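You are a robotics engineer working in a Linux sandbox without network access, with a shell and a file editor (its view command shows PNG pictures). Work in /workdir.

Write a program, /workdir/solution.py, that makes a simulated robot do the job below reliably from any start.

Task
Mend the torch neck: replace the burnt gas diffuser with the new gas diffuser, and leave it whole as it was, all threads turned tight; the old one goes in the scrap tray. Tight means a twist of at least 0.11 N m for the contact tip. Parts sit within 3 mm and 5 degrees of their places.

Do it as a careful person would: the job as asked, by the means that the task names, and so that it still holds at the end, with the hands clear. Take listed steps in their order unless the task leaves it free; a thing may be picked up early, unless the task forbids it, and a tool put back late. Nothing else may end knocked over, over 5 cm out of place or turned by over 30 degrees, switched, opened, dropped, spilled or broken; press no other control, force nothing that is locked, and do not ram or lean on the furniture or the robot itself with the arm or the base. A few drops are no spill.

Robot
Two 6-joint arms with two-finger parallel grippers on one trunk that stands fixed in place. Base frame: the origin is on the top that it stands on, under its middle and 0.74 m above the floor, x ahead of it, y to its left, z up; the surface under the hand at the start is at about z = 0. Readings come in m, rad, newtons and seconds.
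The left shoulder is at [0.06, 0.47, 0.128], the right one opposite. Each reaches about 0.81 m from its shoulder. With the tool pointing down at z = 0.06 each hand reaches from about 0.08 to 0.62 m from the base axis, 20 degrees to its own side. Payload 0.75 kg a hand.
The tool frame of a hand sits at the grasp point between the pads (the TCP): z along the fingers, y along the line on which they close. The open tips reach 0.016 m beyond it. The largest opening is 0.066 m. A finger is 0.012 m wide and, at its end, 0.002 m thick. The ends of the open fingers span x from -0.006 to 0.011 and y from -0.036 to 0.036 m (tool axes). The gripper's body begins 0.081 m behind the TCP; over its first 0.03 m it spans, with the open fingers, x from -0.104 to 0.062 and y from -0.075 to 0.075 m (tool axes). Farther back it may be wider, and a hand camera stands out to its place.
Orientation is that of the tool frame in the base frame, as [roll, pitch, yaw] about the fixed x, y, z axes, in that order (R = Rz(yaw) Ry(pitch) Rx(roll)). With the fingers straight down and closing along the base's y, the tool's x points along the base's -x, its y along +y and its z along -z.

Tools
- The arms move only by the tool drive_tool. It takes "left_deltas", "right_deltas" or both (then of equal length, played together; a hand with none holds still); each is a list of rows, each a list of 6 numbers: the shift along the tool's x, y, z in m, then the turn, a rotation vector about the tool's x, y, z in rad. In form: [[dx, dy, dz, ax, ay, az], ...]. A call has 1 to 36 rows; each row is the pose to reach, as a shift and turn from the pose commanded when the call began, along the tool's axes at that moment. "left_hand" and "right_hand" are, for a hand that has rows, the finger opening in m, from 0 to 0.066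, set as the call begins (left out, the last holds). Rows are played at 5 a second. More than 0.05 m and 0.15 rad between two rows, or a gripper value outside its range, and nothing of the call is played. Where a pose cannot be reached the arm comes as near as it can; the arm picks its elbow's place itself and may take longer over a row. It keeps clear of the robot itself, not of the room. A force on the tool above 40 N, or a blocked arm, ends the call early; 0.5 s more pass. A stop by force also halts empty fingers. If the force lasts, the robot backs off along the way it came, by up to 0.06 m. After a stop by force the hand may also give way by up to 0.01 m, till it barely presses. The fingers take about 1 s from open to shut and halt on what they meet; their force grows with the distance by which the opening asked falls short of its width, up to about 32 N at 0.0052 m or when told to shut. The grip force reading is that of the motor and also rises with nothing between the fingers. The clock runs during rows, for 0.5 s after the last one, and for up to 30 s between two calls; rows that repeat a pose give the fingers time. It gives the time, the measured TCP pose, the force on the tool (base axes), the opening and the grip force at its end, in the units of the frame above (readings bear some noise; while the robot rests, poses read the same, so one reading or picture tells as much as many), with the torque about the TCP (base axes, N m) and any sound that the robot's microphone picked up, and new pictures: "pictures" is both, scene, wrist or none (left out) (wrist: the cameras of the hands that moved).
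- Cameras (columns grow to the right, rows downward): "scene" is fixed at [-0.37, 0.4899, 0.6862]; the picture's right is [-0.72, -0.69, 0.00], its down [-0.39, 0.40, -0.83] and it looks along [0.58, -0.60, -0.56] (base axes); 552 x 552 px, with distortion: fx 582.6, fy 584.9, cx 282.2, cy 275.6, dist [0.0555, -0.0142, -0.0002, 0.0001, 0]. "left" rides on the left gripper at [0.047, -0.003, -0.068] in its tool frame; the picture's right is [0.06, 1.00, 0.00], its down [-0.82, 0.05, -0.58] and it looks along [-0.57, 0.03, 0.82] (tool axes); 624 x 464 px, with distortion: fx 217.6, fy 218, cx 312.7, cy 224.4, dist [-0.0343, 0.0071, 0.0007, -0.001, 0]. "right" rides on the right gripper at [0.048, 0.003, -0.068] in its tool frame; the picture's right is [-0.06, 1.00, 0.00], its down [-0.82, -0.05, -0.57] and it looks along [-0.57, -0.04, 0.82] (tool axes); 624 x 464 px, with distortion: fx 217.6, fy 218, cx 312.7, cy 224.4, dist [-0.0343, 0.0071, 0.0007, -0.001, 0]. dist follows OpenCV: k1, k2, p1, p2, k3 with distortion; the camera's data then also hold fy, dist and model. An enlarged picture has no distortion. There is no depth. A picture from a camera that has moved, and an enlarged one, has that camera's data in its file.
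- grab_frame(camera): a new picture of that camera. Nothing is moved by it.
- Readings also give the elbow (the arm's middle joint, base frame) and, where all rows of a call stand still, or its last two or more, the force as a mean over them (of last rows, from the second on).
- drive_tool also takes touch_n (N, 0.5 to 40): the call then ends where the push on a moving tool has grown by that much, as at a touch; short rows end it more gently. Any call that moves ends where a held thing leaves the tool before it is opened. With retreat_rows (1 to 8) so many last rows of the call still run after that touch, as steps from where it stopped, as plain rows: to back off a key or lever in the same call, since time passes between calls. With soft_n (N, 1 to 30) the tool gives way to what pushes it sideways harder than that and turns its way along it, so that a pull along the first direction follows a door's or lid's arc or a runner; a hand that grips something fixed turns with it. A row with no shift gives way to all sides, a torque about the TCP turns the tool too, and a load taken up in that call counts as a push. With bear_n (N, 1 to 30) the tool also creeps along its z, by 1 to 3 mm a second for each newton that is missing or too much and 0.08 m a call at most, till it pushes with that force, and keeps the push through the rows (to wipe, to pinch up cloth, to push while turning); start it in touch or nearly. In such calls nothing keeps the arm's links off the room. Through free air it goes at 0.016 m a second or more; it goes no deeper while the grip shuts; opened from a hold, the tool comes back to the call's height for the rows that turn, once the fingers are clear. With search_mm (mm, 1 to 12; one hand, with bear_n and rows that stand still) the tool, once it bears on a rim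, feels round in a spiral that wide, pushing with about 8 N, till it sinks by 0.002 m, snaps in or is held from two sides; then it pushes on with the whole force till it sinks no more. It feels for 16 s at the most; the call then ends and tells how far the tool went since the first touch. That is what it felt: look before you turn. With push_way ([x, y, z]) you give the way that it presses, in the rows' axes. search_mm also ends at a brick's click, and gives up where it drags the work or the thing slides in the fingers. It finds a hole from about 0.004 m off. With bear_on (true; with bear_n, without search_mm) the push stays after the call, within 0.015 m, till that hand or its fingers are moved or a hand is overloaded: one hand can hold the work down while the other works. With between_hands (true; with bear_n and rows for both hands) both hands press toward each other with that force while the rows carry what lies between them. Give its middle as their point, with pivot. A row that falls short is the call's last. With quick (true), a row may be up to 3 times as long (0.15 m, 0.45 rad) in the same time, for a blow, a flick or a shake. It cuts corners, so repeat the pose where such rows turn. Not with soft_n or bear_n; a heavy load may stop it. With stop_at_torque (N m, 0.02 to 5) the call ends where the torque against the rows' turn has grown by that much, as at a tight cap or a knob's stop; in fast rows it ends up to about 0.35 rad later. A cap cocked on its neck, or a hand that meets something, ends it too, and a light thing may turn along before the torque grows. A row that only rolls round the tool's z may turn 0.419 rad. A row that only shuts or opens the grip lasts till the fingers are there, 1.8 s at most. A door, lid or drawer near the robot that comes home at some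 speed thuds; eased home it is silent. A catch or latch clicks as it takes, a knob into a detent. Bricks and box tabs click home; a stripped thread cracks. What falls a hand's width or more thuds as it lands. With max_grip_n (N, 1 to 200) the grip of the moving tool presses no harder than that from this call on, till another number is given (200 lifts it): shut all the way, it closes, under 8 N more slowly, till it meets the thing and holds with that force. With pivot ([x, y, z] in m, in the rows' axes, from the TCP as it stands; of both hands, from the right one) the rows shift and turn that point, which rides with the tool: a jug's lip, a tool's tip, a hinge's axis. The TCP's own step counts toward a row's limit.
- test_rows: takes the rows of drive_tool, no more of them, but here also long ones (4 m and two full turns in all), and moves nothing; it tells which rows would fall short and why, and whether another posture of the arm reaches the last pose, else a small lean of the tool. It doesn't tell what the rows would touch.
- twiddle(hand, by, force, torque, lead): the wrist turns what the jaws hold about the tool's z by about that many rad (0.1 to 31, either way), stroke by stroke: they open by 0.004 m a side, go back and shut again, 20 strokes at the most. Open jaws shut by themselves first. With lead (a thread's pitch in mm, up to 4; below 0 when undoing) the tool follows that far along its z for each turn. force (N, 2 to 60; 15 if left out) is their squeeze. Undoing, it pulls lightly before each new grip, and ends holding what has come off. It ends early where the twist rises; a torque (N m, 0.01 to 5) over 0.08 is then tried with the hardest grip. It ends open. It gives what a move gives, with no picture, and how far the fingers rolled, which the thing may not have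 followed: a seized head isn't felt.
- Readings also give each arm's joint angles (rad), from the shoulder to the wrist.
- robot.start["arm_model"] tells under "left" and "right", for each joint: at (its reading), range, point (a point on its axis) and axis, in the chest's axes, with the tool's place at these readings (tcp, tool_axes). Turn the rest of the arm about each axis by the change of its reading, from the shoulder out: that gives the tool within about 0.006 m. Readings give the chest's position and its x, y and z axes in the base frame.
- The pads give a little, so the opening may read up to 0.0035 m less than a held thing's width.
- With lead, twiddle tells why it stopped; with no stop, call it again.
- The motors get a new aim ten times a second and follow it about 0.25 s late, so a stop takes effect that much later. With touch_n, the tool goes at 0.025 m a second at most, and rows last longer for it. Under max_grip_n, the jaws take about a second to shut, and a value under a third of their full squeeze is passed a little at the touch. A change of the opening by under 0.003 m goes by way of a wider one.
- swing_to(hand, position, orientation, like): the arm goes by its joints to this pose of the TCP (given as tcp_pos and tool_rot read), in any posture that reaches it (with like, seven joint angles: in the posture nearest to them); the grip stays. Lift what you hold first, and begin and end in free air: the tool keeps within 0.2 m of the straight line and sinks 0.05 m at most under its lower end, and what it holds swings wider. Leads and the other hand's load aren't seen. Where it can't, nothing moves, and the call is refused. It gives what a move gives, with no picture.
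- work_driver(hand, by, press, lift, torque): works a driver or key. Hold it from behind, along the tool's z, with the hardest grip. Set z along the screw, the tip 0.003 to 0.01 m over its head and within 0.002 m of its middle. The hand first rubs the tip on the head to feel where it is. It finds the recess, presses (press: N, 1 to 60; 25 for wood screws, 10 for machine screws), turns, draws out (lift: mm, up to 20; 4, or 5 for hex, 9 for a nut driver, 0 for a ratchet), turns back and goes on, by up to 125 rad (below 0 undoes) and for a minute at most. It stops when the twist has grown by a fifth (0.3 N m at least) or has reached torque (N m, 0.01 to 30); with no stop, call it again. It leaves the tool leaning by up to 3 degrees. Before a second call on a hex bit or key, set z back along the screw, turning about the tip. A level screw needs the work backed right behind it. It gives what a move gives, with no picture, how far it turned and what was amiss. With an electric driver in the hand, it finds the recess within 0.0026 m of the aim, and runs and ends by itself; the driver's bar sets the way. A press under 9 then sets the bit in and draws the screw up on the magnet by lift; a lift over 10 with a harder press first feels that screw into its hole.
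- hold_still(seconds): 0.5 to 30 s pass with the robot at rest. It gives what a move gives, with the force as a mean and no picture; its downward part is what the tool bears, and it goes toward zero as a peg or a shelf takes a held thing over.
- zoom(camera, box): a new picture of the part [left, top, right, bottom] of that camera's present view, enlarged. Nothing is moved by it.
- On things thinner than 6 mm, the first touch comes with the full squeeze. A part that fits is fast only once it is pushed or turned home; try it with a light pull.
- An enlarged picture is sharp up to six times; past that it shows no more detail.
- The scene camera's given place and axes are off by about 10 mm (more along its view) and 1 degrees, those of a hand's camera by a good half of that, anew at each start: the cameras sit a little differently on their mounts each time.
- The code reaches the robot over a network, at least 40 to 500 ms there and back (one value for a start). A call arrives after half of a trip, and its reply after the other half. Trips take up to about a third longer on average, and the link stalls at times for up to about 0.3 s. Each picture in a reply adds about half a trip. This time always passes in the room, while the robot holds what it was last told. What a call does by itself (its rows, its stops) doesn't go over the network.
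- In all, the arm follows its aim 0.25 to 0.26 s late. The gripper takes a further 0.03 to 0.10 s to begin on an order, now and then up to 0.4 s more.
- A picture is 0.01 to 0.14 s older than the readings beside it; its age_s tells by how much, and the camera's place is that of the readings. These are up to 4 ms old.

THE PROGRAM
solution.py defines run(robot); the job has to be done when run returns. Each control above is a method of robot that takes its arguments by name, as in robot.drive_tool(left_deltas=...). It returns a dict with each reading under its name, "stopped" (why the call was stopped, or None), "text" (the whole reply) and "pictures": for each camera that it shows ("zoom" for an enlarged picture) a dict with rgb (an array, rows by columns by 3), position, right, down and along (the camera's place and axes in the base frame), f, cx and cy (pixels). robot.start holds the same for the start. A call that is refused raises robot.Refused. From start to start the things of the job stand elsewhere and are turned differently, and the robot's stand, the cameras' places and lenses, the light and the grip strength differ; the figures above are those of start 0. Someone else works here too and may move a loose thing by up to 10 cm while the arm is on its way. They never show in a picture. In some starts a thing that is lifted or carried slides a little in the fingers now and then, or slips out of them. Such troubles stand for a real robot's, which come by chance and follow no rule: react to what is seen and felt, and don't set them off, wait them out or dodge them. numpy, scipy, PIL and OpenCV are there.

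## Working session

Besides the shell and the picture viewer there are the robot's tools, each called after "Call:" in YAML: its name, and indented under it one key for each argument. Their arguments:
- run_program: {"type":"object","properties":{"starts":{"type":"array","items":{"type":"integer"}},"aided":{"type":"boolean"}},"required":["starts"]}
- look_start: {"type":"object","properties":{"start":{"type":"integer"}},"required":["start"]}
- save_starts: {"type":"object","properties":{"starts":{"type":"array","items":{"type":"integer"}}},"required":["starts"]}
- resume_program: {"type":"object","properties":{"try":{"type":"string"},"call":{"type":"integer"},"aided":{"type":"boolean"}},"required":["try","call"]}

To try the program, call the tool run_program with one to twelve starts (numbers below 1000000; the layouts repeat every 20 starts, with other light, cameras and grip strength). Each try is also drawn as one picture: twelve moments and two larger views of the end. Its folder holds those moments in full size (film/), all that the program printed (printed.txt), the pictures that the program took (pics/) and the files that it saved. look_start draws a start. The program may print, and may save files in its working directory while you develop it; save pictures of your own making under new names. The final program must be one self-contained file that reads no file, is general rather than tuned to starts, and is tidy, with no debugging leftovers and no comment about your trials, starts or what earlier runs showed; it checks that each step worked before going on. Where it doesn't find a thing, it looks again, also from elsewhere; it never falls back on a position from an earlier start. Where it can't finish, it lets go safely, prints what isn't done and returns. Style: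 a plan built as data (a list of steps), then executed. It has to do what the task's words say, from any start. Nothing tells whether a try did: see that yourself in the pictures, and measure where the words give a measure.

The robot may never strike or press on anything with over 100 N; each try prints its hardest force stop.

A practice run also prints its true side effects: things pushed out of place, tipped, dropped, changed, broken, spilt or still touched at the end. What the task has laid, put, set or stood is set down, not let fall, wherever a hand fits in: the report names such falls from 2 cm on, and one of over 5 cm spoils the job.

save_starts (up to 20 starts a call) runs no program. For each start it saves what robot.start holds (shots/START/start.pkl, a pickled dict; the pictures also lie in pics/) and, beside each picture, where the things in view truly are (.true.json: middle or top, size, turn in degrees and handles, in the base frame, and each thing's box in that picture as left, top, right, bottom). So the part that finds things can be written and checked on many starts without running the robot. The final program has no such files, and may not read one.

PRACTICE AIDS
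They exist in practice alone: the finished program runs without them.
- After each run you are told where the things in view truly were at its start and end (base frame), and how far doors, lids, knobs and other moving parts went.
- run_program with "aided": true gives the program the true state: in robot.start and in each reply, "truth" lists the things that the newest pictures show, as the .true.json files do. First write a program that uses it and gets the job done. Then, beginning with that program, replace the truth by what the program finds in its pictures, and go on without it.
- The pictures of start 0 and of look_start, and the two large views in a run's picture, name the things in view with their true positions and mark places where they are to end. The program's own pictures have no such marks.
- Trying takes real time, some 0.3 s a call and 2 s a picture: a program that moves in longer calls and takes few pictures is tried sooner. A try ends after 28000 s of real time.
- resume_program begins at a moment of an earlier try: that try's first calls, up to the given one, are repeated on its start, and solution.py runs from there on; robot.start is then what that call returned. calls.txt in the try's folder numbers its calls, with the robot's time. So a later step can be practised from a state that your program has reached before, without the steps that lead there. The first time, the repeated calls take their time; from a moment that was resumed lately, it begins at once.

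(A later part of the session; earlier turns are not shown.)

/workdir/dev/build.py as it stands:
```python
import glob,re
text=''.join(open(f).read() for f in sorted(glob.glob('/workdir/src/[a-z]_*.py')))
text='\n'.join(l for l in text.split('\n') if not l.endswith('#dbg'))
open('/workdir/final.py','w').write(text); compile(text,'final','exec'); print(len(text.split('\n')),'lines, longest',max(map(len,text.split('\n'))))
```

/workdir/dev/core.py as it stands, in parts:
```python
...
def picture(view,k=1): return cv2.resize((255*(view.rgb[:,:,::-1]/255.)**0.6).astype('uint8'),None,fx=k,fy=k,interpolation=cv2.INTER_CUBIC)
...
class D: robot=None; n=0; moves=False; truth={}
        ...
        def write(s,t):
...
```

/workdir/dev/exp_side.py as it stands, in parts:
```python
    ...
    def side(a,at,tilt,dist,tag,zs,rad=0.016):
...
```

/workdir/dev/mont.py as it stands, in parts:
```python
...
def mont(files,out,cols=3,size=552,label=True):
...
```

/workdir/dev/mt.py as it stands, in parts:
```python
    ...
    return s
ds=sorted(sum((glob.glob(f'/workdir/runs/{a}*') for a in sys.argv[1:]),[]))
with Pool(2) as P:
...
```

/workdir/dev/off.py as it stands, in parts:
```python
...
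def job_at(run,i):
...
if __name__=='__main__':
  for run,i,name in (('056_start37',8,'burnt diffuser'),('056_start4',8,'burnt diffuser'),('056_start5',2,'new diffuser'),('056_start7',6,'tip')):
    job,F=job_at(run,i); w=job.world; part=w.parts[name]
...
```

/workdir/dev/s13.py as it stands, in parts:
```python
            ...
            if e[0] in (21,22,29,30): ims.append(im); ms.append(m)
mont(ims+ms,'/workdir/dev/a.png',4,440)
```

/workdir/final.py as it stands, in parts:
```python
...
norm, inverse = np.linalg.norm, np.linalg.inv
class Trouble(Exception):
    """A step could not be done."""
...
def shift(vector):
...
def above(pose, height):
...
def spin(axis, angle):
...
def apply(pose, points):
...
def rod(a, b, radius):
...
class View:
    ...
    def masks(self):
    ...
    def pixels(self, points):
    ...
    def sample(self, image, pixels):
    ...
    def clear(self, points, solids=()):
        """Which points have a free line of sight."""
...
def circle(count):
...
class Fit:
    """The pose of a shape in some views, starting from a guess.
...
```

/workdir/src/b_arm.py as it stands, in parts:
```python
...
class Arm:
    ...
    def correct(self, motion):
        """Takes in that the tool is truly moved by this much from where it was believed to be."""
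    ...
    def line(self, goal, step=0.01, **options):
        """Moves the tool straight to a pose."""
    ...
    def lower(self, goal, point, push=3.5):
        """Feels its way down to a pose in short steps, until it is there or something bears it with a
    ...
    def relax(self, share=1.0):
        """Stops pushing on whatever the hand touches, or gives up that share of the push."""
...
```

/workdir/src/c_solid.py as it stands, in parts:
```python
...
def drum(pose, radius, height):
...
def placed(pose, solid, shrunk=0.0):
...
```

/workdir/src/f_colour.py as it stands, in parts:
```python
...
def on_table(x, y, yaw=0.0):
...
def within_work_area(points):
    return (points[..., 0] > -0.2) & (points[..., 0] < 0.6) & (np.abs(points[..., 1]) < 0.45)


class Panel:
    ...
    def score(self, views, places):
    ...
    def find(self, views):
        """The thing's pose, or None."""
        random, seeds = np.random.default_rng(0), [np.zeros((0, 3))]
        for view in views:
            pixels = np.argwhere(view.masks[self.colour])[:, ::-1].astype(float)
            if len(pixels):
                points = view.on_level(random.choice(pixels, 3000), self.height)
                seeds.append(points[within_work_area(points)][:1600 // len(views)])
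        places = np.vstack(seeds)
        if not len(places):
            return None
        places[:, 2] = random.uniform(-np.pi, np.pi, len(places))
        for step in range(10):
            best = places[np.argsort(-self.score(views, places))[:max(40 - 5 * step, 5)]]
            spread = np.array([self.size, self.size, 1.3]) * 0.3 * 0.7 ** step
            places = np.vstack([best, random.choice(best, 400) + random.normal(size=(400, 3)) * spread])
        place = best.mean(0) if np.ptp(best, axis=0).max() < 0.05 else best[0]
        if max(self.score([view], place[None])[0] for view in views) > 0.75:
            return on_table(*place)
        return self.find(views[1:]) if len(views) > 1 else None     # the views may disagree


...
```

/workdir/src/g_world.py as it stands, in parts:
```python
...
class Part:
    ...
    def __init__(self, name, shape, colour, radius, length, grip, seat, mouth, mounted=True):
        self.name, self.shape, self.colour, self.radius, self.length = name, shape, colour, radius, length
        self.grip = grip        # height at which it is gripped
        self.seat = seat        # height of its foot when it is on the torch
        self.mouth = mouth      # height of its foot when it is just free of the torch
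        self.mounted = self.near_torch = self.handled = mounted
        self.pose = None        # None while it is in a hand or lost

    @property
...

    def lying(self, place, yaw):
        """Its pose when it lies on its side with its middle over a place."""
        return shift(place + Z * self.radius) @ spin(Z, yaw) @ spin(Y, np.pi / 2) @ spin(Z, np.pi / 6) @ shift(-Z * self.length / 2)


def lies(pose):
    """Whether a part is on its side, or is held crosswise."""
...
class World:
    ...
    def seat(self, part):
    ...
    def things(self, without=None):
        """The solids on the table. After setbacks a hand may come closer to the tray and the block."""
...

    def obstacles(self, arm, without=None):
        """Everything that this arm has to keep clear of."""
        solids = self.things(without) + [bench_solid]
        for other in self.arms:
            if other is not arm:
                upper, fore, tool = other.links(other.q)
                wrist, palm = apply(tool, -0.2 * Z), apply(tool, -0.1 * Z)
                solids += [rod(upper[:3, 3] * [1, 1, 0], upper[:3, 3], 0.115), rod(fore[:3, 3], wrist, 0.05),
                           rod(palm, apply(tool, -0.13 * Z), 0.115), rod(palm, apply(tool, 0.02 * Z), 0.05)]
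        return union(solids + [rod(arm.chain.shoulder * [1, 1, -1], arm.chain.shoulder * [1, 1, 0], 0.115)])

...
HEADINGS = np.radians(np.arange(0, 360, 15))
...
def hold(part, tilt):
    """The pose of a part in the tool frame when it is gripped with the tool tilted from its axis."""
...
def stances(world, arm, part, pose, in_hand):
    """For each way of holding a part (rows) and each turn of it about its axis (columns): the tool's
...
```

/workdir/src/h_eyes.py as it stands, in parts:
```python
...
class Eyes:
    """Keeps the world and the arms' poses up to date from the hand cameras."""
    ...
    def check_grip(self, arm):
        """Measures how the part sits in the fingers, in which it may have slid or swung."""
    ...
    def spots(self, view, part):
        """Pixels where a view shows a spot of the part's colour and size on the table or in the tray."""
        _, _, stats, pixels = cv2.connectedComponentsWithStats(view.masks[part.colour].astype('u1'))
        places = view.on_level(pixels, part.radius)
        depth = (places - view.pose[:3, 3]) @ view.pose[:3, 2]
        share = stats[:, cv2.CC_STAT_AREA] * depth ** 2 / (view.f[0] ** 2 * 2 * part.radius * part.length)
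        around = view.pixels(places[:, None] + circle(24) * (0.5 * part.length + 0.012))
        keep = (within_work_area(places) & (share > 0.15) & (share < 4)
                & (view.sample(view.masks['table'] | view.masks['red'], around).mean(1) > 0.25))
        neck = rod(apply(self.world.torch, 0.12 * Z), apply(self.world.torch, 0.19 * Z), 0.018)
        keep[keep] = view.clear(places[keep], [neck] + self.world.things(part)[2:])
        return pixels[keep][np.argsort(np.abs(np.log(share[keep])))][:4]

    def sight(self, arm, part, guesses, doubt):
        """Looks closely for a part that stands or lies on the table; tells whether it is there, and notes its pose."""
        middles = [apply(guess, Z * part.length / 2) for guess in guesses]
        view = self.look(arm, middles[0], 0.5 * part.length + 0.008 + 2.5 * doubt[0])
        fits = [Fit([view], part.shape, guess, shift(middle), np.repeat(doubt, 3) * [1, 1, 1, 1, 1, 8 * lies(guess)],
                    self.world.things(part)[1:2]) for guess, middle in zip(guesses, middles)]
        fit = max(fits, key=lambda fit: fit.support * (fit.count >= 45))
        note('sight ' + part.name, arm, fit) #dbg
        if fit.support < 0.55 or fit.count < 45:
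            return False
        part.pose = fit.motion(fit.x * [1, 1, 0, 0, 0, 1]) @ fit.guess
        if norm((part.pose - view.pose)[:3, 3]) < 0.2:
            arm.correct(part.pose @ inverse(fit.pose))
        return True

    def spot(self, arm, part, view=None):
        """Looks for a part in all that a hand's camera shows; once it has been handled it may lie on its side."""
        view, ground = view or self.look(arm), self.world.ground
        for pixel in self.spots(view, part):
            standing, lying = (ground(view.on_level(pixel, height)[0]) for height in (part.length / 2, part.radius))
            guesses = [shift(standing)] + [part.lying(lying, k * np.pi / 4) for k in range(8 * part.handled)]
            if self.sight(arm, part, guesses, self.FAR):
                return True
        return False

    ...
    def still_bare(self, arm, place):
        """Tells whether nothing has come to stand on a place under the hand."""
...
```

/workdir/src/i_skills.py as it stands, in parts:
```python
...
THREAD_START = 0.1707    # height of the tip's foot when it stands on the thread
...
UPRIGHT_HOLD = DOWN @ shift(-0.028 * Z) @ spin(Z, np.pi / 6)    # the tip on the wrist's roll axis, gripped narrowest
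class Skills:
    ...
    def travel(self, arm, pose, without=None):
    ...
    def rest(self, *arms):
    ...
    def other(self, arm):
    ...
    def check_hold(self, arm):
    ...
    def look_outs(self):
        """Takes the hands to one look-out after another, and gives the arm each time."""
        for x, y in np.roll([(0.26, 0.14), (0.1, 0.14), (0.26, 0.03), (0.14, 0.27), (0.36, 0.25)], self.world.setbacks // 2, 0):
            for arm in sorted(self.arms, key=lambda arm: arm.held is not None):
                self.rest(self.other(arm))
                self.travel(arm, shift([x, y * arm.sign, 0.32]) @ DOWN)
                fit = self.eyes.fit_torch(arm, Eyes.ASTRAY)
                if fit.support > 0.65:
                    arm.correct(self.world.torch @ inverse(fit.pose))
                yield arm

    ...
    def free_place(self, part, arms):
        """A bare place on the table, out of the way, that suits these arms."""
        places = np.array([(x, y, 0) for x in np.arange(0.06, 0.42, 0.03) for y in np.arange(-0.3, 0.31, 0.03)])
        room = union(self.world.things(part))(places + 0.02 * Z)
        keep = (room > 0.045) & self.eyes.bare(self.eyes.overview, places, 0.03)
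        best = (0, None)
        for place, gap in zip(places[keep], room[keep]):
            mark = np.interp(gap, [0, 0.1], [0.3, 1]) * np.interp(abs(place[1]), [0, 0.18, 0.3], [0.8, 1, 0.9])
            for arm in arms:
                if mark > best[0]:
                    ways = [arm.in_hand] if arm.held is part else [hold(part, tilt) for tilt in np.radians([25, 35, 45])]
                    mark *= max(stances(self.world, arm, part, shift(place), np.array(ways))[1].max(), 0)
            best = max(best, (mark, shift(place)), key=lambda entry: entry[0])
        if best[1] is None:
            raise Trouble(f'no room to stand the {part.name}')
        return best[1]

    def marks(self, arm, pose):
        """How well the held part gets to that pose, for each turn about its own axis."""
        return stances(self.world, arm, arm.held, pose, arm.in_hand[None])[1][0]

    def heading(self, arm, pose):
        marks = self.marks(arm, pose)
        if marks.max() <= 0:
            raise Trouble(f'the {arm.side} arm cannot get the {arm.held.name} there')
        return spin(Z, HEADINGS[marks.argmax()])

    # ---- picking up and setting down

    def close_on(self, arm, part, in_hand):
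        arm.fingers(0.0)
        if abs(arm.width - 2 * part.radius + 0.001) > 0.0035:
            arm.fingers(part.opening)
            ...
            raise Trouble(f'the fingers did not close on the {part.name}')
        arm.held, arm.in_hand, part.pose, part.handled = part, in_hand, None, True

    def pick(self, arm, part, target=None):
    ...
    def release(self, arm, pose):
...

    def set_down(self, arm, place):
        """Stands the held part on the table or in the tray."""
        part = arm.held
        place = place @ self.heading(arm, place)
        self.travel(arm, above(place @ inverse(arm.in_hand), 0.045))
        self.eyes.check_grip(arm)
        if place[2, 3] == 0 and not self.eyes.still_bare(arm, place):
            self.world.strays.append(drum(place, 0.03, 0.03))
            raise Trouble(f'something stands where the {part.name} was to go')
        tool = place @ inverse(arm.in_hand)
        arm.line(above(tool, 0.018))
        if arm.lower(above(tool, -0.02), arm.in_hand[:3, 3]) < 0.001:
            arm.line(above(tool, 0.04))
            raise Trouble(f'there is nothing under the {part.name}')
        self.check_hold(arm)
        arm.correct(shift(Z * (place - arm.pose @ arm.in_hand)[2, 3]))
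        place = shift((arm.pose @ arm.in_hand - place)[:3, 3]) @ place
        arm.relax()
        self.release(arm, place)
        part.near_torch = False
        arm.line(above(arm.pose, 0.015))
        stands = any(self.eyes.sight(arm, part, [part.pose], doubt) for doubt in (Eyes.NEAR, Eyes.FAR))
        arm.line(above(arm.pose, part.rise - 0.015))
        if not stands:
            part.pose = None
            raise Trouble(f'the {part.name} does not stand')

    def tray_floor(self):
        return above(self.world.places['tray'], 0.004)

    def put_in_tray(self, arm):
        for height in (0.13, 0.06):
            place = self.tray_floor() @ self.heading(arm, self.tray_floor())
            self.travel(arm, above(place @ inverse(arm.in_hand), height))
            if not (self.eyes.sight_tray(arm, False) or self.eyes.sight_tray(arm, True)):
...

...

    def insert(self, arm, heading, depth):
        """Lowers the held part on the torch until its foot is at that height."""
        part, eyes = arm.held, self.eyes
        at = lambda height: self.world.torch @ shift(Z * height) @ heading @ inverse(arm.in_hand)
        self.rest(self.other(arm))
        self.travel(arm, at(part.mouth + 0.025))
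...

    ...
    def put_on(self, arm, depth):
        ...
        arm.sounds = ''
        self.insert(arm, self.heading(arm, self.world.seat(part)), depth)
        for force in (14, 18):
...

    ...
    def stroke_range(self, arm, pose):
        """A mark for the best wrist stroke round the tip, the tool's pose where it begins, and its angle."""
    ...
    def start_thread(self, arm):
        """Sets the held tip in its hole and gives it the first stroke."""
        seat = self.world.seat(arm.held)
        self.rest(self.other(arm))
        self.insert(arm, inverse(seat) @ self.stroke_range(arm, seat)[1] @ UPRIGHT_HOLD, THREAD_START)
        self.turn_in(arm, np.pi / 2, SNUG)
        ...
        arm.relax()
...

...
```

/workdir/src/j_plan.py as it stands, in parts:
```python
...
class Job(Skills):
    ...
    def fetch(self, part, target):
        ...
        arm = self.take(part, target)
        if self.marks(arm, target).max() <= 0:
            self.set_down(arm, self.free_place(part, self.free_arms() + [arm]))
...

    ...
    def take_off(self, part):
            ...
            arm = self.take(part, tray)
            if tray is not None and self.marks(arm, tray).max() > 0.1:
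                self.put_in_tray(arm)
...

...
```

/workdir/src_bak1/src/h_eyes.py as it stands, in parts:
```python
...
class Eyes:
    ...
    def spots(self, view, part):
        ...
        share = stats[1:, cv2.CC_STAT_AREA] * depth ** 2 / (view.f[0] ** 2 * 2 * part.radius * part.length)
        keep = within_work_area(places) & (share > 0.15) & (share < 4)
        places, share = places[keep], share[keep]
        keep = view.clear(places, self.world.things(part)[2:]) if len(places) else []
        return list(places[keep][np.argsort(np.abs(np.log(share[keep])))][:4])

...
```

```bash
cd /workdir/dev; cat > bl.py <<'E'
from off import *
for run in ('053_start43','056_start3'):
    job,F=job_at(run,1); w=job.world; b=w.places['block']; print(run,b[:2,3],np.degrees(np.arctan2(b[1,0],b[0,0])),w.torch[:2,3])
    ims=[]
    for v in job.eyes.overview:
        im=picture(v); im[v.masks['wood']]=(0,255,255); 
        for u in v.pixels(apply(b,BLOCK.inside)): cv2.circle(im,tuple(int(x) for x in u),1,(0,0,255),-1)
        ims.append(im); p=BLOCK.find([v]); print('  ',None if p is None else p[:2,3])
    if run.endswith('43'): mont(ims,'/workdir/dev/a.png',4,440)
E
python bl.py
```

```text
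053_start43 [ 0.072 -0.301] -113.04334946802705 [ 0.225 -0.07 ]
   [ 0.24  -0.235]
   [0.235 0.009]
   [ 0.046 -0.276]
   [ 0.075 -0.303]
056_start3 [ 0.074 -0.303] -115.44396015430218 [ 0.228 -0.069]
   None
   [0.235 0.013]
   [ 0.048 -0.268]
   [ 0.075 -0.303]
```

View /workdir/dev/a.png

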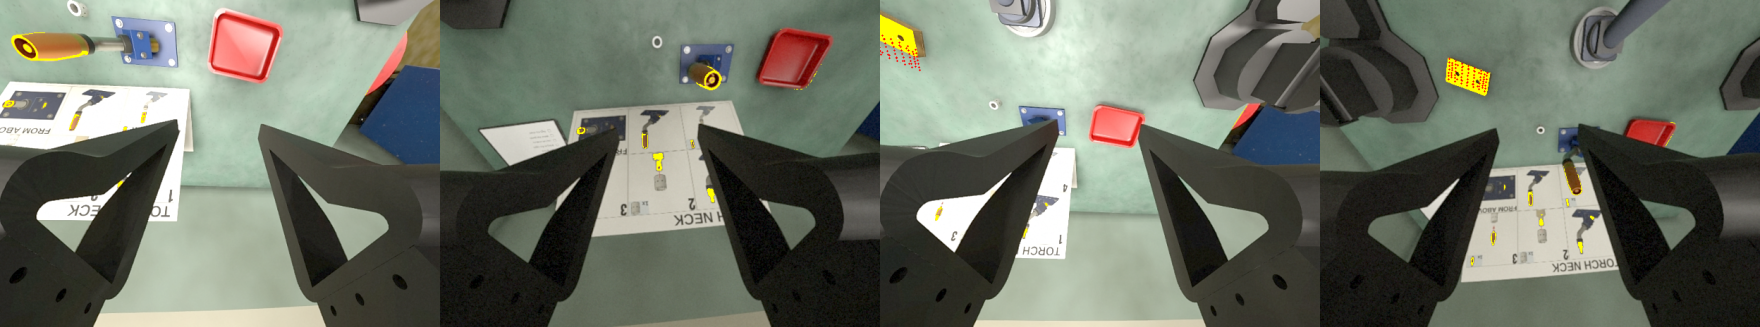

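```bash
cd /workdir; python - <<'E'
def sub(f,a,b):
    t=open(f).read(); assert t.count(a)==1,(f,a,t.count(a)); open(f,'w').write(t.replace(a,b))
sub('src/f_colour.py','''        if max(self.score([view], place[None])[0] for view in views) > 0.75:
            return on_table(*place)
        return self.find(views[1:]) if len(views) > 1 else None     # the views may disagree
''','''        scores = [self.score([view], place[None])[0] for view in views]
        print('   panel', self.colour, place, np.round(scores, 2)) if len(views) > 1 else None #dbg
        return on_table(*place) if max(scores) > 0.75 and sum(scores) > 0.4 else None
''')
E
cd dev; cat > pn.py <<'E'
from off import *
import core
res=[]
for d in sorted(sum((glob.glob(f'/workdir/runs/{a}*') for a in sys.argv[1:]),[])):
    if not os.path.exists(d+'/p1.pkl'): continue
    job,F=job_at(d.split('/')[-1],1); lines=[]
    core.print=lambda *a: lines.append(a)
    for k,(p,_) in World.FURNITURE.items():
        r=p.find(job.eyes.overview); res.append((k,sum(lines[-1][3]),max(lines[-1][3]),d[-11:],lines[-1][2],r is not None))
for k in World.FURNITURE:
    for r in sorted([r for r in res if r[0]==k],key=lambda r:r[1])[:4]: print(r)
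E
python pn.py 052 053 056
```

```text
('tray', np.float32(2.52), np.float32(1.35), '056_start37', array([0.112, 0.163, 0.981]), True)
('tray', np.float32(2.53), np.float32(1.29), '/056_start4', array([ 0.078,  0.177, -2.282]), True)
('tray', np.float32(2.58), np.float32(1.38), '053_start45', array([0.065, 0.175, 1.412]), True)
('tray', np.float32(2.5900002), np.float32(1.49), '053_start38', array([0.037, 0.161, 1.727]), True)
('leaflet', np.float32(2.88), np.float32(0.96), '053_start43', array([ 0.409, -0.137, -1.573]), True)
('leaflet', np.float32(2.95), np.float32(1.04), '056_start37', array([ 0.478,  0.091, -1.796]), True)
('leaflet', np.float32(2.96), np.float32(0.94), '/056_start3', array([ 0.409, -0.138, -1.569]), True)
('leaflet', np.float32(3.4099998), np.float32(0.9), '053_start42', array([ 0.554, -0.076, -1.553]), True)
('block', np.float32(0.98), np.float32(0.48), '052_start33', array([ 0.316, -0.189,  2.988]), False)
('block', np.float32(1.6500001), np.float32(1.7), '/056_start3', array([ 0.074, -0.303, -2.01 ]), True)
('block', np.float32(1.71), np.float32(1.44), '/056_start5', array([ 0.063, -0.325,  1.444]), True)
('block', np.float32(1.8), np.float32(1.64), '053_start43', array([ 0.072, -0.302,  1.169]), True)
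```

```bash
cd /workdir/dev; for s in 10 15 17; do echo "-- $s"; grep "sight\|trouble\|DROP\|grip" ../runs/057_start$s/dbg.txt | sed -n '/DROP/,$p' | cut -c1-90 | uniq | tail -n 14; done; sed -n '/DROP/,$p' ../runs/057_start9/dbg.txt | cut -c1-100 | head -34
```

```text
-- 10
  trouble: the tip is not where it was
  [357] sight tip l sup 0.39/131 x 7.0 8.8 -7.4 -0.0 0.1 -19.5
  [365] sight tip r sup 0.36/129 x 2.1 -0.1 1.9 -0.2 -1.0 -26.7
  [366] sight tip r sup 0.30/129 x 3.4 -2.8 -2.8 0.0 0.7 -56.7
  [367] sight tip r sup 0.62/110 x 0.7 1.0 -1.9 0.1 -0.5 0.0
  [373] sight tip r sup 0.50/119 x 3.4 0.5 -1.5 -1.2 0.5 0.0
  [375] sight tip r sup 0.53/119 x -0.4 -0.2 -1.5 -1.2 0.6 0.0
  trouble: the tip is not where it was
  [397] sight tip l sup 0.32/129 x 6.3 8.0 -6.4 0.0 -0.2 0.0
  [405] sight tip r sup 0.35/131 x 4.3 2.0 1.0 -0.2 -0.7 -26.4
  [406] sight tip r sup 0.63/110 x 0.7 0.8 -1.4 0.1 -0.2 -0.0
  [411] sight tip r sup 0.50/119 x 2.7 1.5 -1.6 0.2 0.3 0.0
  [413] sight tip r sup 0.50/119 x 0.5 0.2 -1.6 0.2 0.3 0.0
  trouble: the tip is not where it was
-- 15
  [225] sight new diffuser l sup 0.39/68 x -2.5 3.6 -2.4 -0.0 -0.3 -0.4
  [226] sight new diffuser l sup 0.25/53 x 1.2 -3.9 2.0 0.0 -0.0 -0.0
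  [234] sight new diffuser r sup 0.37/74 x 3.2 -2.0 0.2 -0.0 0.0 0.2
  [235] sight new diffuser r sup 0.46/58 x -2.3 -3.5 -2.3 0.0 -0.2 0.2
  [236] sight new diffuser r sup 0.44/54 x 3.5 -0.0 -0.1 -0.0 0.2 0.1
  [237] sight new diffuser r sup 0.20/48 x -7.9 3.2 0.4 -0.1 -0.1 -7.9
  [245] sight new diffuser l sup 0.60/115 x -1.6 4.4 2.8 1.1 1.3 12.4
  [250] grip r sup 0.83/96 x 0.4 0.0 -3.4 0.3 2.3 0.0
  [255] grip r sup 0.83/96 x 0.0 0.0 -0.2 0.1 -0.1 0.0
  [262] grip r sup 0.84/96 x -0.0 -0.0 -0.2 0.1 -0.2 0.0
  [273] sight new diffuser r sup 0.75/113 x -0.2 1.6 0.0 0.2 0.3 0.6
  [277] sight new diffuser r sup 0.75/110 x -0.1 -0.2 -0.1 0.0 0.0 0.0
  [281] grip r sup 0.92/90 x 0.1 -1.0 0.4 0.1 0.1 -0.0
  trouble: no room to stand the new diffuser
-- 17
  [207] grip l sup 0.83/96 x 0.2 -0.1 -0.0 -0.0 -0.2 -0.0
  [212] grip l sup 0.79/96 x -0.2 -0.1 -0.0 -0.0 0.3 -0.0
  [221] grip l sup 0.80/96 x -0.1 0.3 -0.4 0.2 0.0 -0.0
  [442] sight shroud l sup 0.97/104 x 9.6 2.1 -0.2 -0.2 -0.0 -0.0
  [445] sight shroud l sup 0.88/138 x -0.1 -0.8 1.0 0.5 -0.3 -0.0
  [449] grip l sup 0.87/123 x -0.4 -0.2 0.1 -0.4 0.8 0.0
  [451] grip l sup 0.86/134 x 1.0 -0.5 -0.1 -0.0 -0.3 0.0
  [458] grip l sup 0.86/133 x -0.2 0.2 -0.6 -0.1 0.5 0.0
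  [483] grip l sup 0.85/129 x 0.2 0.1 0.5 0.0 1.5 0.0
  [495] sight burnt diffuser l sup 0.77/64 x 1.9 -2.1 4.2 -0.0 0.4 -0.1
  [498] sight burnt diffuser l sup 0.76/61 x 0.1 -0.6 -0.1 -0.0 0.1 -0.0
  [502] grip l sup 0.64/54 x -2.5 0.3 -0.7 -0.0 -0.4 -0.0
  [502] grip l sup 0.68/60 x -2.9 0.2 -0.9 -0.1 0.8 -0.0
  trouble: no room to stand the burnt diffuser
DROP tip [ 0.374 -0.235  0.194]
   heard thud
  trouble: the tip has slipped out of the fingers
  [220] fix l sup 0.42/356 x -2.0 0.2 0.6 0.1 0.7 -0.1
  [222] fix l sup 0.45/436 x -1.2 -0.1 0.2 -0.0 0.2 -0.1
  [224] fix l sup 0.84/242 x -1.0 -0.0 0.2 0.1 0.1 -0.1
  [225] on torch tip l sup 0.09/116 x 0.3 0.1 1.6 -0.0 0.0 -19.6
  [226] on torch tip l sup 0.08/112 x 0.0 -0.0 0.3 -0.0 0.0 1.4
  [229] fix l sup 0.86/331 x -4.8 -1.1 -5.3 -0.5 -0.5 0.0
  [231] sight tip l sup 0.80/115 x 0.7 0.5 -0.7 -0.1 0.2 0.0
  [236] sight tip r sup 0.76/107 x -1.6 1.0 -3.3 -0.8 -0.0 -0.0
  [238] sight tip r sup 0.76/111 x 0.5 0.0 1.0 -0.0 -0.1 -0.0
  [244] grip r sup 0.70/111 x 0.7 0.3 0.6 0.1 -0.0 0.2
  [247] grip r sup 0.71/100 x 0.1 -0.6 -0.3 0.2 -0.0 0.2
  [249] fix r sup 0.75/409 x 3.0 -0.7 -2.9 -0.2 -0.6 -0.3
  [252] grip r sup 0.70/100 x 0.3 -0.1 0.0 -0.1 -0.0 0.1
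  [253] fix r sup 0.78/153 x -0.6 0.1 -0.4 0.1 0.0 0.1
   foot [ -1.241  -0.305 182.019] [12.5 17.9  6.4]
  [260] grip r sup 0.72/100 x -0.2 0.0 -0.0 -0.1 1.1 0.2
  [261] fix r sup 0.74/121 x 0.2 -0.1 0.0 -0.0 0.0 0.1
   foot [  0.217   0.06  170.512] [11.4 14.6 11. ]
  [265] fix r sup 0.71/258 x 0.4 0.5 -0.1 0.0 -0.0 -0.2
  [266] on torch tip r sup 0.77/108 x 0.2 0.1 -0.2 0.0 0.1 4.8
  [270] fix r sup 0.71/542 x 0.1 0.0 -1.7 -0.1 0.2 -0.2
  [271] on torch tip r sup 0.76/118 x 0.2 -0.1 -0.4 -0.0 0.0 -0.2
  [273] fix r sup 0.83/236 x 1.1 -0.8 0.2 0.3 0.3 -0.0
  [275] fix r sup 0.85/233 x 0.4 0.5 -0.2 0.0 0.0 0.0
   pulled [-1.015  0.584  6.771] 0.0127 [-12.7 -18.4 -10.2] None
  [292] grip r sup 0.74/98 x 0.1 -1.6 -0.6 0.5 0.2 -0.0
  [293] fix r sup 0.68/151 x 2.2 -0.5 0.2 -0.0 -0.1 0.1
   foot [ -0.353   1.552 184.111] [-15.5 -21.2 -12.4]
  [296] grip r sup 0.77/99 x 0.9 0.0 0.4 -0.4 -0.2 -0.2
  [298] fix r sup 0.74/417 x -0.6 -0.2 -0.3 0.0 0.0 -0.1
  [301] grip r sup 0.78/99 x 0.1 0.0 -0.1 -0.1 0.1 -0.1
```

```bash
cd /workdir; python - <<'E'
def sub(f,a,b):
    t=open(f).read(); assert t.count(a)==1,(f,a,t.count(a)); open(f,'w').write(t.replace(a,b))
sub('src/g_world.py','''        self.mounted = self.near_torch = self.handled = mounted
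''','''        self.mounted = self.near_torch = self.handled = mounted
        self.fallen = False     # whether it was picked up lying on its side
''')
sub('src/g_world.py','''    def lying(self, place, yaw):
        """Its pose when it lies on its side with its middle over a place."""
        return shift(place + Z * self.radius) @ spin(Z, yaw) @ spin(Y, np.pi / 2) @ spin(Z, np.pi / 6) @ shift(-Z * self.length / 2)
''','''    def lying(self, place):
        """Poses in which it lies on its side with its middle over a place."""
        on_side = spin(Y, np.pi / 2) @ spin(Z, np.pi / 6) @ shift(-Z * self.length / 2)
        return list(shift(place + Z * self.radius) @ spin(Z, np.arange(8) * np.pi / 4) @ on_side)
''')
sub('src/g_world.py','''    def obstacles(self, arm, without=None):''','''    def look_alikes(self, part):
        """Solids on which there may be something that looks like this part."""
        solids = self.things(part)[2:] + [rod(apply(self.torch, 0.12 * Z), apply(self.torch, 0.19 * Z), 0.018)]
        return solids + [placed(pose, leaflet_solid, -0.02) for name, pose in self.places.items() if name == 'leaflet']

    def obstacles(self, arm, without=None):''')
sub('src/h_eyes.py','''        around = view.pixels(places[:, None] + circle(24) * (0.5 * part.length + 0.012))
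        keep = (within_work_area(places) & (share > 0.15) & (share < 4)
                & (view.sample(view.masks['table'] | view.masks['red'], around).mean(1) > 0.25))
        neck = rod(apply(self.world.torch, 0.12 * Z), apply(self.world.torch, 0.19 * Z), 0.018)
        keep[keep] = view.clear(places[keep], [neck] + self.world.things(part)[2:])
''','''        keep = within_work_area(places) & (share > 0.15) & (share < 4)
        keep[keep] = view.clear(places[keep], self.world.look_alikes(part))
''')
sub('src/h_eyes.py','''            guesses = [shift(standing)] + [part.lying(lying, k * np.pi / 4) for k in range(8 * part.handled)]
            if self.sight(arm, part, guesses, self.FAR):''','''            if self.sight(arm, part, [shift(standing)] + (part.lying(lying) if part.handled else []), self.FAR):''')
sub('src/h_eyes.py','''        fits = [Fit([view], part.shape, guess, shift(middle), np.repeat(doubt, 3) * [1, 1, 1, 1, 1, 8 * lies(guess)],
                    self.world.things(part)[1:2]) for guess, middle in zip(guesses, middles)]
''','''        spreads = [np.repeat(doubt, 3) * [1, 1, 1, 1, 1, 8 * (part.has_flats or lies(guess))] for guess in guesses]
        fits = [Fit([view], part.shape, guess, shift(middle), spread, self.world.things(part)[1:2])
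                for guess, middle, spread in zip(guesses, middles, spreads)]
''')
sub('src/f_colour.py','(np.abs(points[..., 1]) < 0.45)','(np.abs(points[..., 1]) < 0.52)')
t=open('src/i_skills.py').read()
a=t.index('    def marks(self'); b=t.index('    # ---- picking up and setting down')
t=t[:a]+'''    def best_pose(self, arm, place):
        """The mark and the pose for bringing the held part to a place, turned about its own axis as suits
        the arm. A part that had fallen over may be laid on its side."""
        part = arm.held
        poses = [place] + (part.lying(place[:3, 3]) if part.fallen and place[2, 3] < 0.01 else [])
        marks = np.array([stances(self.world, arm, part, pose, arm.in_hand[None])[1][0] for pose in poses])
        marks[1:] *= 0.3
        way, heading = np.unravel_index(marks.argmax(), marks.shape)
        return marks.max(), poses[way] @ spin(Z, HEADINGS[heading])

    def pose_at(self, arm, place):
        mark, pose = self.best_pose(arm, place)
        if mark <= 0:
            raise Trouble(f'the {arm.side} arm cannot get the {arm.held.name} there')
        return pose

'''+t[b:]
open('src/i_skills.py','w').write(t)
sub('src/i_skills.py','''                if mark > best[0]:
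                    ways = [arm.in_hand] if arm.held is part else [hold(part, tilt) for tilt in np.radians([25, 35, 45])]
                    mark *= max(stances(self.world, arm, part, shift(place), np.array(ways))[1].max(), 0)
''','''                if mark > best[0]:
                    mark *= max(self.best_pose(arm, shift(place))[0] if arm.held is part
                                else stances(self.world, arm, part, shift(place), holds)[1].max(), 0)
''')
sub('src/i_skills.py','''        best = (0, None)
''','''        best, holds = (0, None), np.array([hold(part, tilt) for tilt in np.radians([25, 35, 45])])
''')
sub('src/i_skills.py','''        arm.held, arm.in_hand, part.pose, part.handled = part, in_hand, None, True
''','''        arm.held, arm.in_hand = part, in_hand
        part.handled, part.fallen, part.pose = True, lies(part.pose), None
''')
t=open('src/i_skills.py').read()
a=t.index('    def set_down(self'); b=t.index('    def tray_floor')
t=t[:a]+'''    def set_down(self, arm, place):
        """Sets the held part down on the table or in the tray."""
        part, pose = arm.held, self.pose_at(arm, place)
        self.travel(arm, above(pose @ inverse(arm.in_hand), 0.045))
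        self.eyes.check_grip(arm)
        if place[2, 3] == 0 and not self.eyes.still_bare(arm, place):
            self.world.strays.append(drum(place, 0.03, 0.03))
            raise Trouble(f'something stands where the {part.name} was to go')
        tool = pose @ inverse(arm.in_hand)
        arm.line(above(tool, 0.018))
        if arm.lower(above(tool, -0.02), arm.in_hand[:3, 3]) < 0.001:
            arm.line(above(tool, 0.04))
            raise Trouble(f'there is nothing under the {part.name}')
        self.check_hold(arm)
        arm.correct(shift(Z * (pose - arm.pose @ arm.in_hand)[2, 3]))
        pose = shift((arm.pose @ arm.in_hand - pose)[:3, 3]) @ pose
        arm.relax()
        self.release(arm, pose)
        part.near_torch = False
        arm.line(above(arm.pose, 0.015))
        stays = any(self.eyes.sight(arm, part, [pose], doubt) for doubt in (Eyes.NEAR, Eyes.FAR))
        arm.line(above(arm.pose, part.rise - 0.015))
        if not stays:
            part.pose = None
            raise Trouble(f'the {part.name} has not stayed as it was put')

'''+t[b:]
open('src/i_skills.py','w').write(t)
sub('src/i_skills.py','''            place = self.tray_floor() @ self.heading(arm, self.tray_floor())
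            self.travel(arm, above(place @ inverse(arm.in_hand), height))''','''            self.travel(arm, above(self.pose_at(arm, self.tray_floor()) @ inverse(arm.in_hand), height))''')
sub('src/i_skills.py','''    def insert(self, arm, heading, depth):
        """Lowers the held part on the torch until its foot is at that height."""
        part, eyes = arm.held, self.eyes
        at = lambda height: self.world.torch @ shift(Z * height) @ heading @ inverse(arm.in_hand)
''','''    def insert(self, arm, home, depth):
        """Lowers the held part toward its pose at home on the torch until its foot is at that height."""
        part, eyes = arm.held, self.eyes
        at = lambda height: above(home, height - part.seat) @ inverse(arm.in_hand)
''')
sub('src/i_skills.py','self.insert(arm, self.heading(arm, self.world.seat(part)), depth)','self.insert(arm, self.pose_at(arm, self.world.seat(part)), depth)')
sub('src/i_skills.py','''        seat = self.world.seat(arm.held)
        self.rest(self.other(arm))
        self.insert(arm, inverse(seat) @ self.stroke_range(arm, seat)[1] @ UPRIGHT_HOLD, THREAD_START)''','''        self.rest(self.other(arm))
        self.insert(arm, self.stroke_range(arm, self.world.seat(arm.held))[1] @ UPRIGHT_HOLD, THREAD_START)''')
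sub('src/j_plan.py','self.marks(arm, target).max() <= 0','self.best_pose(arm, target)[0] <= 0')
sub('src/j_plan.py','self.marks(arm, tray).max() > 0.1','self.best_pose(arm, tray)[0] > 0.1')
E
grep -n "heading(\|\.marks(" src/*.py; python dev/build.py; for f in tq.py tq2.py tq3.py; do echo "--- $f"; cut -c1-200 dev/$f | head -40; done
```

```text
1766 lines, longest 138
--- tq.py
from core import *
def series(runs,side):
    out=[];cmd=None;first=True
    for run in runs:
      with open(glob.glob(f'/workdir/runs/{run}*')[0]+'/log/all.pkl','rb') as f:
        while True:
            try: n,name,kw,r=pickle.load(f)
            except EOFError: break
            if name=='start':
                if first:
                    ch=Chain(r['arm_model'][side],np.array(r['chest position'])); cmd=frame(rpy(r[side+'_tool_rot']),r[side+'_tcp_pos']); last=ch.solve(cmd); first=False
                continue
            if side+'_deltas' not in kw: continue
            read=frame(rpy(r[side+'_tool_rot']),r[side+'_tcp_pos']); q=ch.solve(read)
            cmd=cmd@from_row(np.array(kw[side+'_deltas'][-1]))
            if r['stopped']: cmd=read
            F=np.r_[r[side+'_wrist_force'],r[side+'_moment']]; Fm=F.copy()
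            if r.get(side+'_mean force') is not None: Fm[:3]=r[side+'_mean force']
            Jc=ch.jacobian(q,np.zeros(3))
            out.append(dict(n=n,q=q,dq=q-last,lead=ch.solve(cmd)-q,tau=-Jc.T@F,taum=-Jc.T@Fm,stop=bool(r['stopped']),rows=len(kw[side+'_deltas']),ch=ch)); last=q
    return out
if __name__=='__main__':
    S=series(['021'],'right')
    for s in S[:60]: print(s['n'],s['rows'],'dq',np.round(s['dq']*1e3).astype(int),'lead',np.round(s['lead']*1e3).astype(int),'tau',np.round(s['tau'],2),s['stop'] or '')
--- tq2.py
from tq import *
from plot import *
ims=[]
for side in ('right','left'):
    S=series(['021'],side)
    R={}
    with open('/workdir/runs/021_start2/log/all.pkl','rb') as f:
        while True:
            try: n,name,kw,r=pickle.load(f)
            except EOFError: break
            r.pop('pictures'); R[n]=r
    for s in S:
        r=R[s['n']]; s['j']=np.array(r[side+'_joint angles'])[[0,1,3,4,5,6]]; s['F']=np.array(r[side+'_wrist_force'])
    d=np.array([s['j']-s['q'] for s in S]); print(side,'joint reading - solved',d.mean(0),d.std(0))
    if side=='right': S=[s for s in S if 57<=s['n']<=112]
    L=np.array([s['lead']+s['q']-s['j']+d.mean(0) for s in S])
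    for nm,pt in (('tcp',np.zeros(3)),('wrist',-Z*S[0]['ch'].hand)):
        T=np.array([-s['ch'].jacobian(s['q'],pt)[:3,:3].T@s['F'] for s in S])
        if side=='right':
          for k in range(3): ims.append(plot([(L[:,k]*1e3,T[:,k])],title=f'{side} {nm} j{k}'))
grid(ims,3)
--- tq3.py
from tq import *
from plot import *
def raw(run):
    R={}
    with open(glob.glob(f'/workdir/runs/{run}*')[0]+'/log/all.pkl','rb') as f:
        while True:
            try: n,name,kw,r=pickle.load(f)
            except EOFError: break
            r.pop('pictures',None); R[n]=r
    return R
ims=[]
for run in ('021','020','017_start5'):
  R=raw(run)
  for side in ('right','left'):
    S=series([run],side)
    if len(S)<8: continue
    for s in S:
        r=R[s['n']]; s['F']=np.array(r[side+'_wrist_force'])
        s['T']=-s['ch'].jacobian(s['q'],-Z*s['ch'].hand)[:3,:3].T@s['F']; q=s['q']
        s['reach']=s['ch'].upper[2]*np.sin(q[1]+0.2)+s['ch'].fore*np.sin(q[1]+q[2])
    L=np.array([s['lead'] for s in S]); T=np.array([s['T'] for s in S]); re=np.array([s['reach'] for s in S]); dq=np.array([s['dq'] for s in S])
    A=np.c_[T[:,1],re,np.ones(len(S))]; c=np.linalg.lstsq(A,L[:,1],rcond=None)[0]
    print(run,side,len(S),'shoulder',c*1e3,'res',np.std(A@c-L[:,1])*1e3,'raw',L[:,1].std()*1e3)
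    A=np.c_[T[:,1:],re,np.ones(len(S))]; c=np.linalg.lstsq(A,L[:,2],rcond=None)[0]
    print('      elbow',c*1e3,'res',np.std(A@c-L[:,2])*1e3,'raw',L[:,2].std()*1e3)
    if run=='021' and side=='left':
        for s in S: print(s['n'],s['rows'],'dq',np.round(s['dq'][:3]*1e3).astype(int),'lead',np.round(s['lead'][:3]*1e3).astype(int),'T',np.round(s['T'],1),'reach %.2f'%s['reach'])
```

```bash
cd /workdir && python dev/build.py && wc -l final.py src/*.py && cp dev/devsol.py solution.py && cat dev/devsol.py && cat dev/core.py
```

```text
1766 lines, longest 138
  1765 final.py
    59 src/a_math.py
   238 src/b_arm.py
    49 src/c_solid.py
   244 src/d_fit.py
    97 src/e_parts.py
    78 src/f_colour.py
   223 src/g_world.py
   205 src/h_eyes.py
   416 src/i_skills.py
   176 src/j_plan.py
  3550 total
import sys; sys.path.insert(0,'/workdir/dev')
from core import dev_run
def run(robot): dev_run(robot)
import glob, sys, pickle, time
from lib import load, Log, SH, orient, azim, rpy, truth
from mont import mont
for _f in sorted(glob.glob('/workdir/src/[a-z]_*.py')): exec(compile(open(_f).read(),_f,'exec'))
np.set_printoptions(precision=3, suppress=True, linewidth=200)
def picture(view,k=1): return cv2.resize((255*(view.rgb[:,:,::-1]/255.)**0.6).astype('uint8'),None,fx=k,fy=k,interpolation=cv2.INTER_CUBIC)
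def draw(view,shape,pose,k=1,im=None,others=(),text=''):
    im=picture(view,k) if im is None else im; o=Outline(view,shape,pose,others)
    if len(o.points):
        m,ok=o.match(2)
        for (u,v),g in zip((o.pixels+.5)*k-.5,ok&(abs(m)<1)): cv2.circle(im,(int(u*16),int(v*16)),20,(0,255,255) if g else (255,0,255),-1,cv2.LINE_AA,4)
    cv2.putText(im,text,(4,18),0,0.6,(255,255,0),2); return im
def pics(run):
    L=load(glob.glob(f'/workdir/runs/{run:03d}_*')[0]); return L
import os
class D: robot=None; n=0; moves=False; truth={}
def note(tag,arm,fit):
    D.n+=1; x=fit.x*fit.spread*np.r_[1e3,1e3,1e3,57.3,57.3,57.3]; call=D.robot.n-1 if D.robot else 0
    print(f'  [{call}] {tag} {arm.side[0] if arm else ""} sup {fit.support:.2f}/{fit.count} x',' '.join(f'{v:.1f}' for v in x))
    if D.robot:
        os.makedirs('ov',exist_ok=True); v=fit.views[-1]
        cv2.imwrite(f'ov/{call:03d}_{D.n}.jpg',draw(v,fit.shapes[-1],fit.pose,others=fit.others,text=f'{call} {tag} {fit.support:.2f}'))
        with open('log/fits.pkl','ab') as f: pickle.dump(dict(call=call,tag=tag,side=arm and arm.side,pose=fit.pose,guess=fit.guess,views=[w.pose for w in fit.views],tool=arm and arm.pose,read=arm and arm.read,width=arm and arm.width,held=arm and arm.held and arm.held.name,in_hand=arm and arm.in_hand,support=fit.support,state=D.job and {k:(p.mounted,p.pose) for k,p in D.job.world.parts.items()},torch=D.job.world.torch),f)
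def note_move(arm,before,q,last):
    if D.moves: print(f'     [{D.robot.n-1}] {arm.side[0]} to',arm.links(q)[2][:3,3]*1e3,'miss',np.round((arm.chain.tool(arm.q)-arm.chain.tool(q))[:3,3]*1e3,1),'dq',np.round((q-before)*1e3).astype(int),'err',np.round((arm.q-q)*1e3).astype(int),arm.stopped or '')
def dump(job,name):
    S=dict(call=D.robot.n-1,arms=[{k:(v.name if k=='held' and v else v) for k,v in vars(a).items() if k not in('robot',)} for a in job.arms],
      parts={k:{a:b for a,b in vars(p).items() if a in('pose','mounted','near_torch','handled')} for k,p in job.world.parts.items()},torch=job.world.torch,places=job.world.places,
      overview=[(dict(vars(v),screen=[])) for v in job.eyes.overview],tip_arm=job.tip_arm and job.tip_arm.side,extra={k:v for k,v in vars(job).items() if isinstance(v,(bool,int,float))})
    S['arms']=[dict(a,chain=vars(a['chain'])) for a in S['arms']]
    pickle.dump(S,open(name,'wb'))
def undump(job,name):
    S=pickle.load(open(name,'rb'))
    for a,s in zip(job.arms,S['arms']):
        vars(a.chain).update(s.pop('chain')); vars(a).update(s); a.held=a.held and job.world.parts[a.held]
        if S['tip_arm']==a.side: job.tip_arm=a
    for k,p in S['parts'].items(): vars(job.world.parts[k]).update(p)
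    job.world.torch,job.world.places=S['torch'],S['places']; vars(job).update(S['extra'])
    for d in S['overview']: v=View.__new__(View); vars(v).update(d); job.eyes.overview.append(v)
    D.robot.n=S['call']+1
def start(robot,state=None):
    if state:
        run=os.path.dirname(state); first=pickle.load(open(run+'/log/all.pkl','rb'))[3]
        for p in first['pictures'].values(): p['rgb']=cv2.imdecode(p['rgb'],1)[:,:,::-1].copy()
        class R:
            start=first; Refused=robot.Refused
            def __getattr__(s,n): return getattr(robot,n)
        D.robot=Log(R())
    else: D.robot=Log(robot)
    D.job=Job(D.robot)
    if state: undump(D.job,state)
    return D.job

def dev_run(robot,state=None,first=0,last=99):
    real=sys.stdout; f=open('dbg.txt','w')
    class Tee:
        line=''
        def write(s,t):
            f.write(t); f.flush(); s.line+=t
            if s.line.endswith('\n'):
                if any(k in s.line for k in ('trouble','STOP','DONE','thud','crack','twists','pop','snap','DROP')): real.write(f'[{D.robot.n-1}]'+s.line[:150].rstrip()+'\n')
                s.line=''
        def flush(s): pass
    global print
    import builtins; tee=Tee(); print=lambda *a,**k: builtins.print(*a,file=tee,**k)
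    job=start(robot,state); t0=time.process_time()
    for index,(words,step,*names) in enumerate(PLAN):
        if not first<=index<=last: continue
        dump(job,f'p{index}.pkl'); print(f'== {index} {words} (call {D.robot.n-1}, cpu {time.process_time()-t0:.0f})')
        if not job.attempt(lambda: step(job,*map(job.world.parts.get,names)),6):
            job.let_go(); print('NOT DONE',words); return
    print('DONE',D.robot.n,f'cpu {time.process_time()-t0:.0f}')
```

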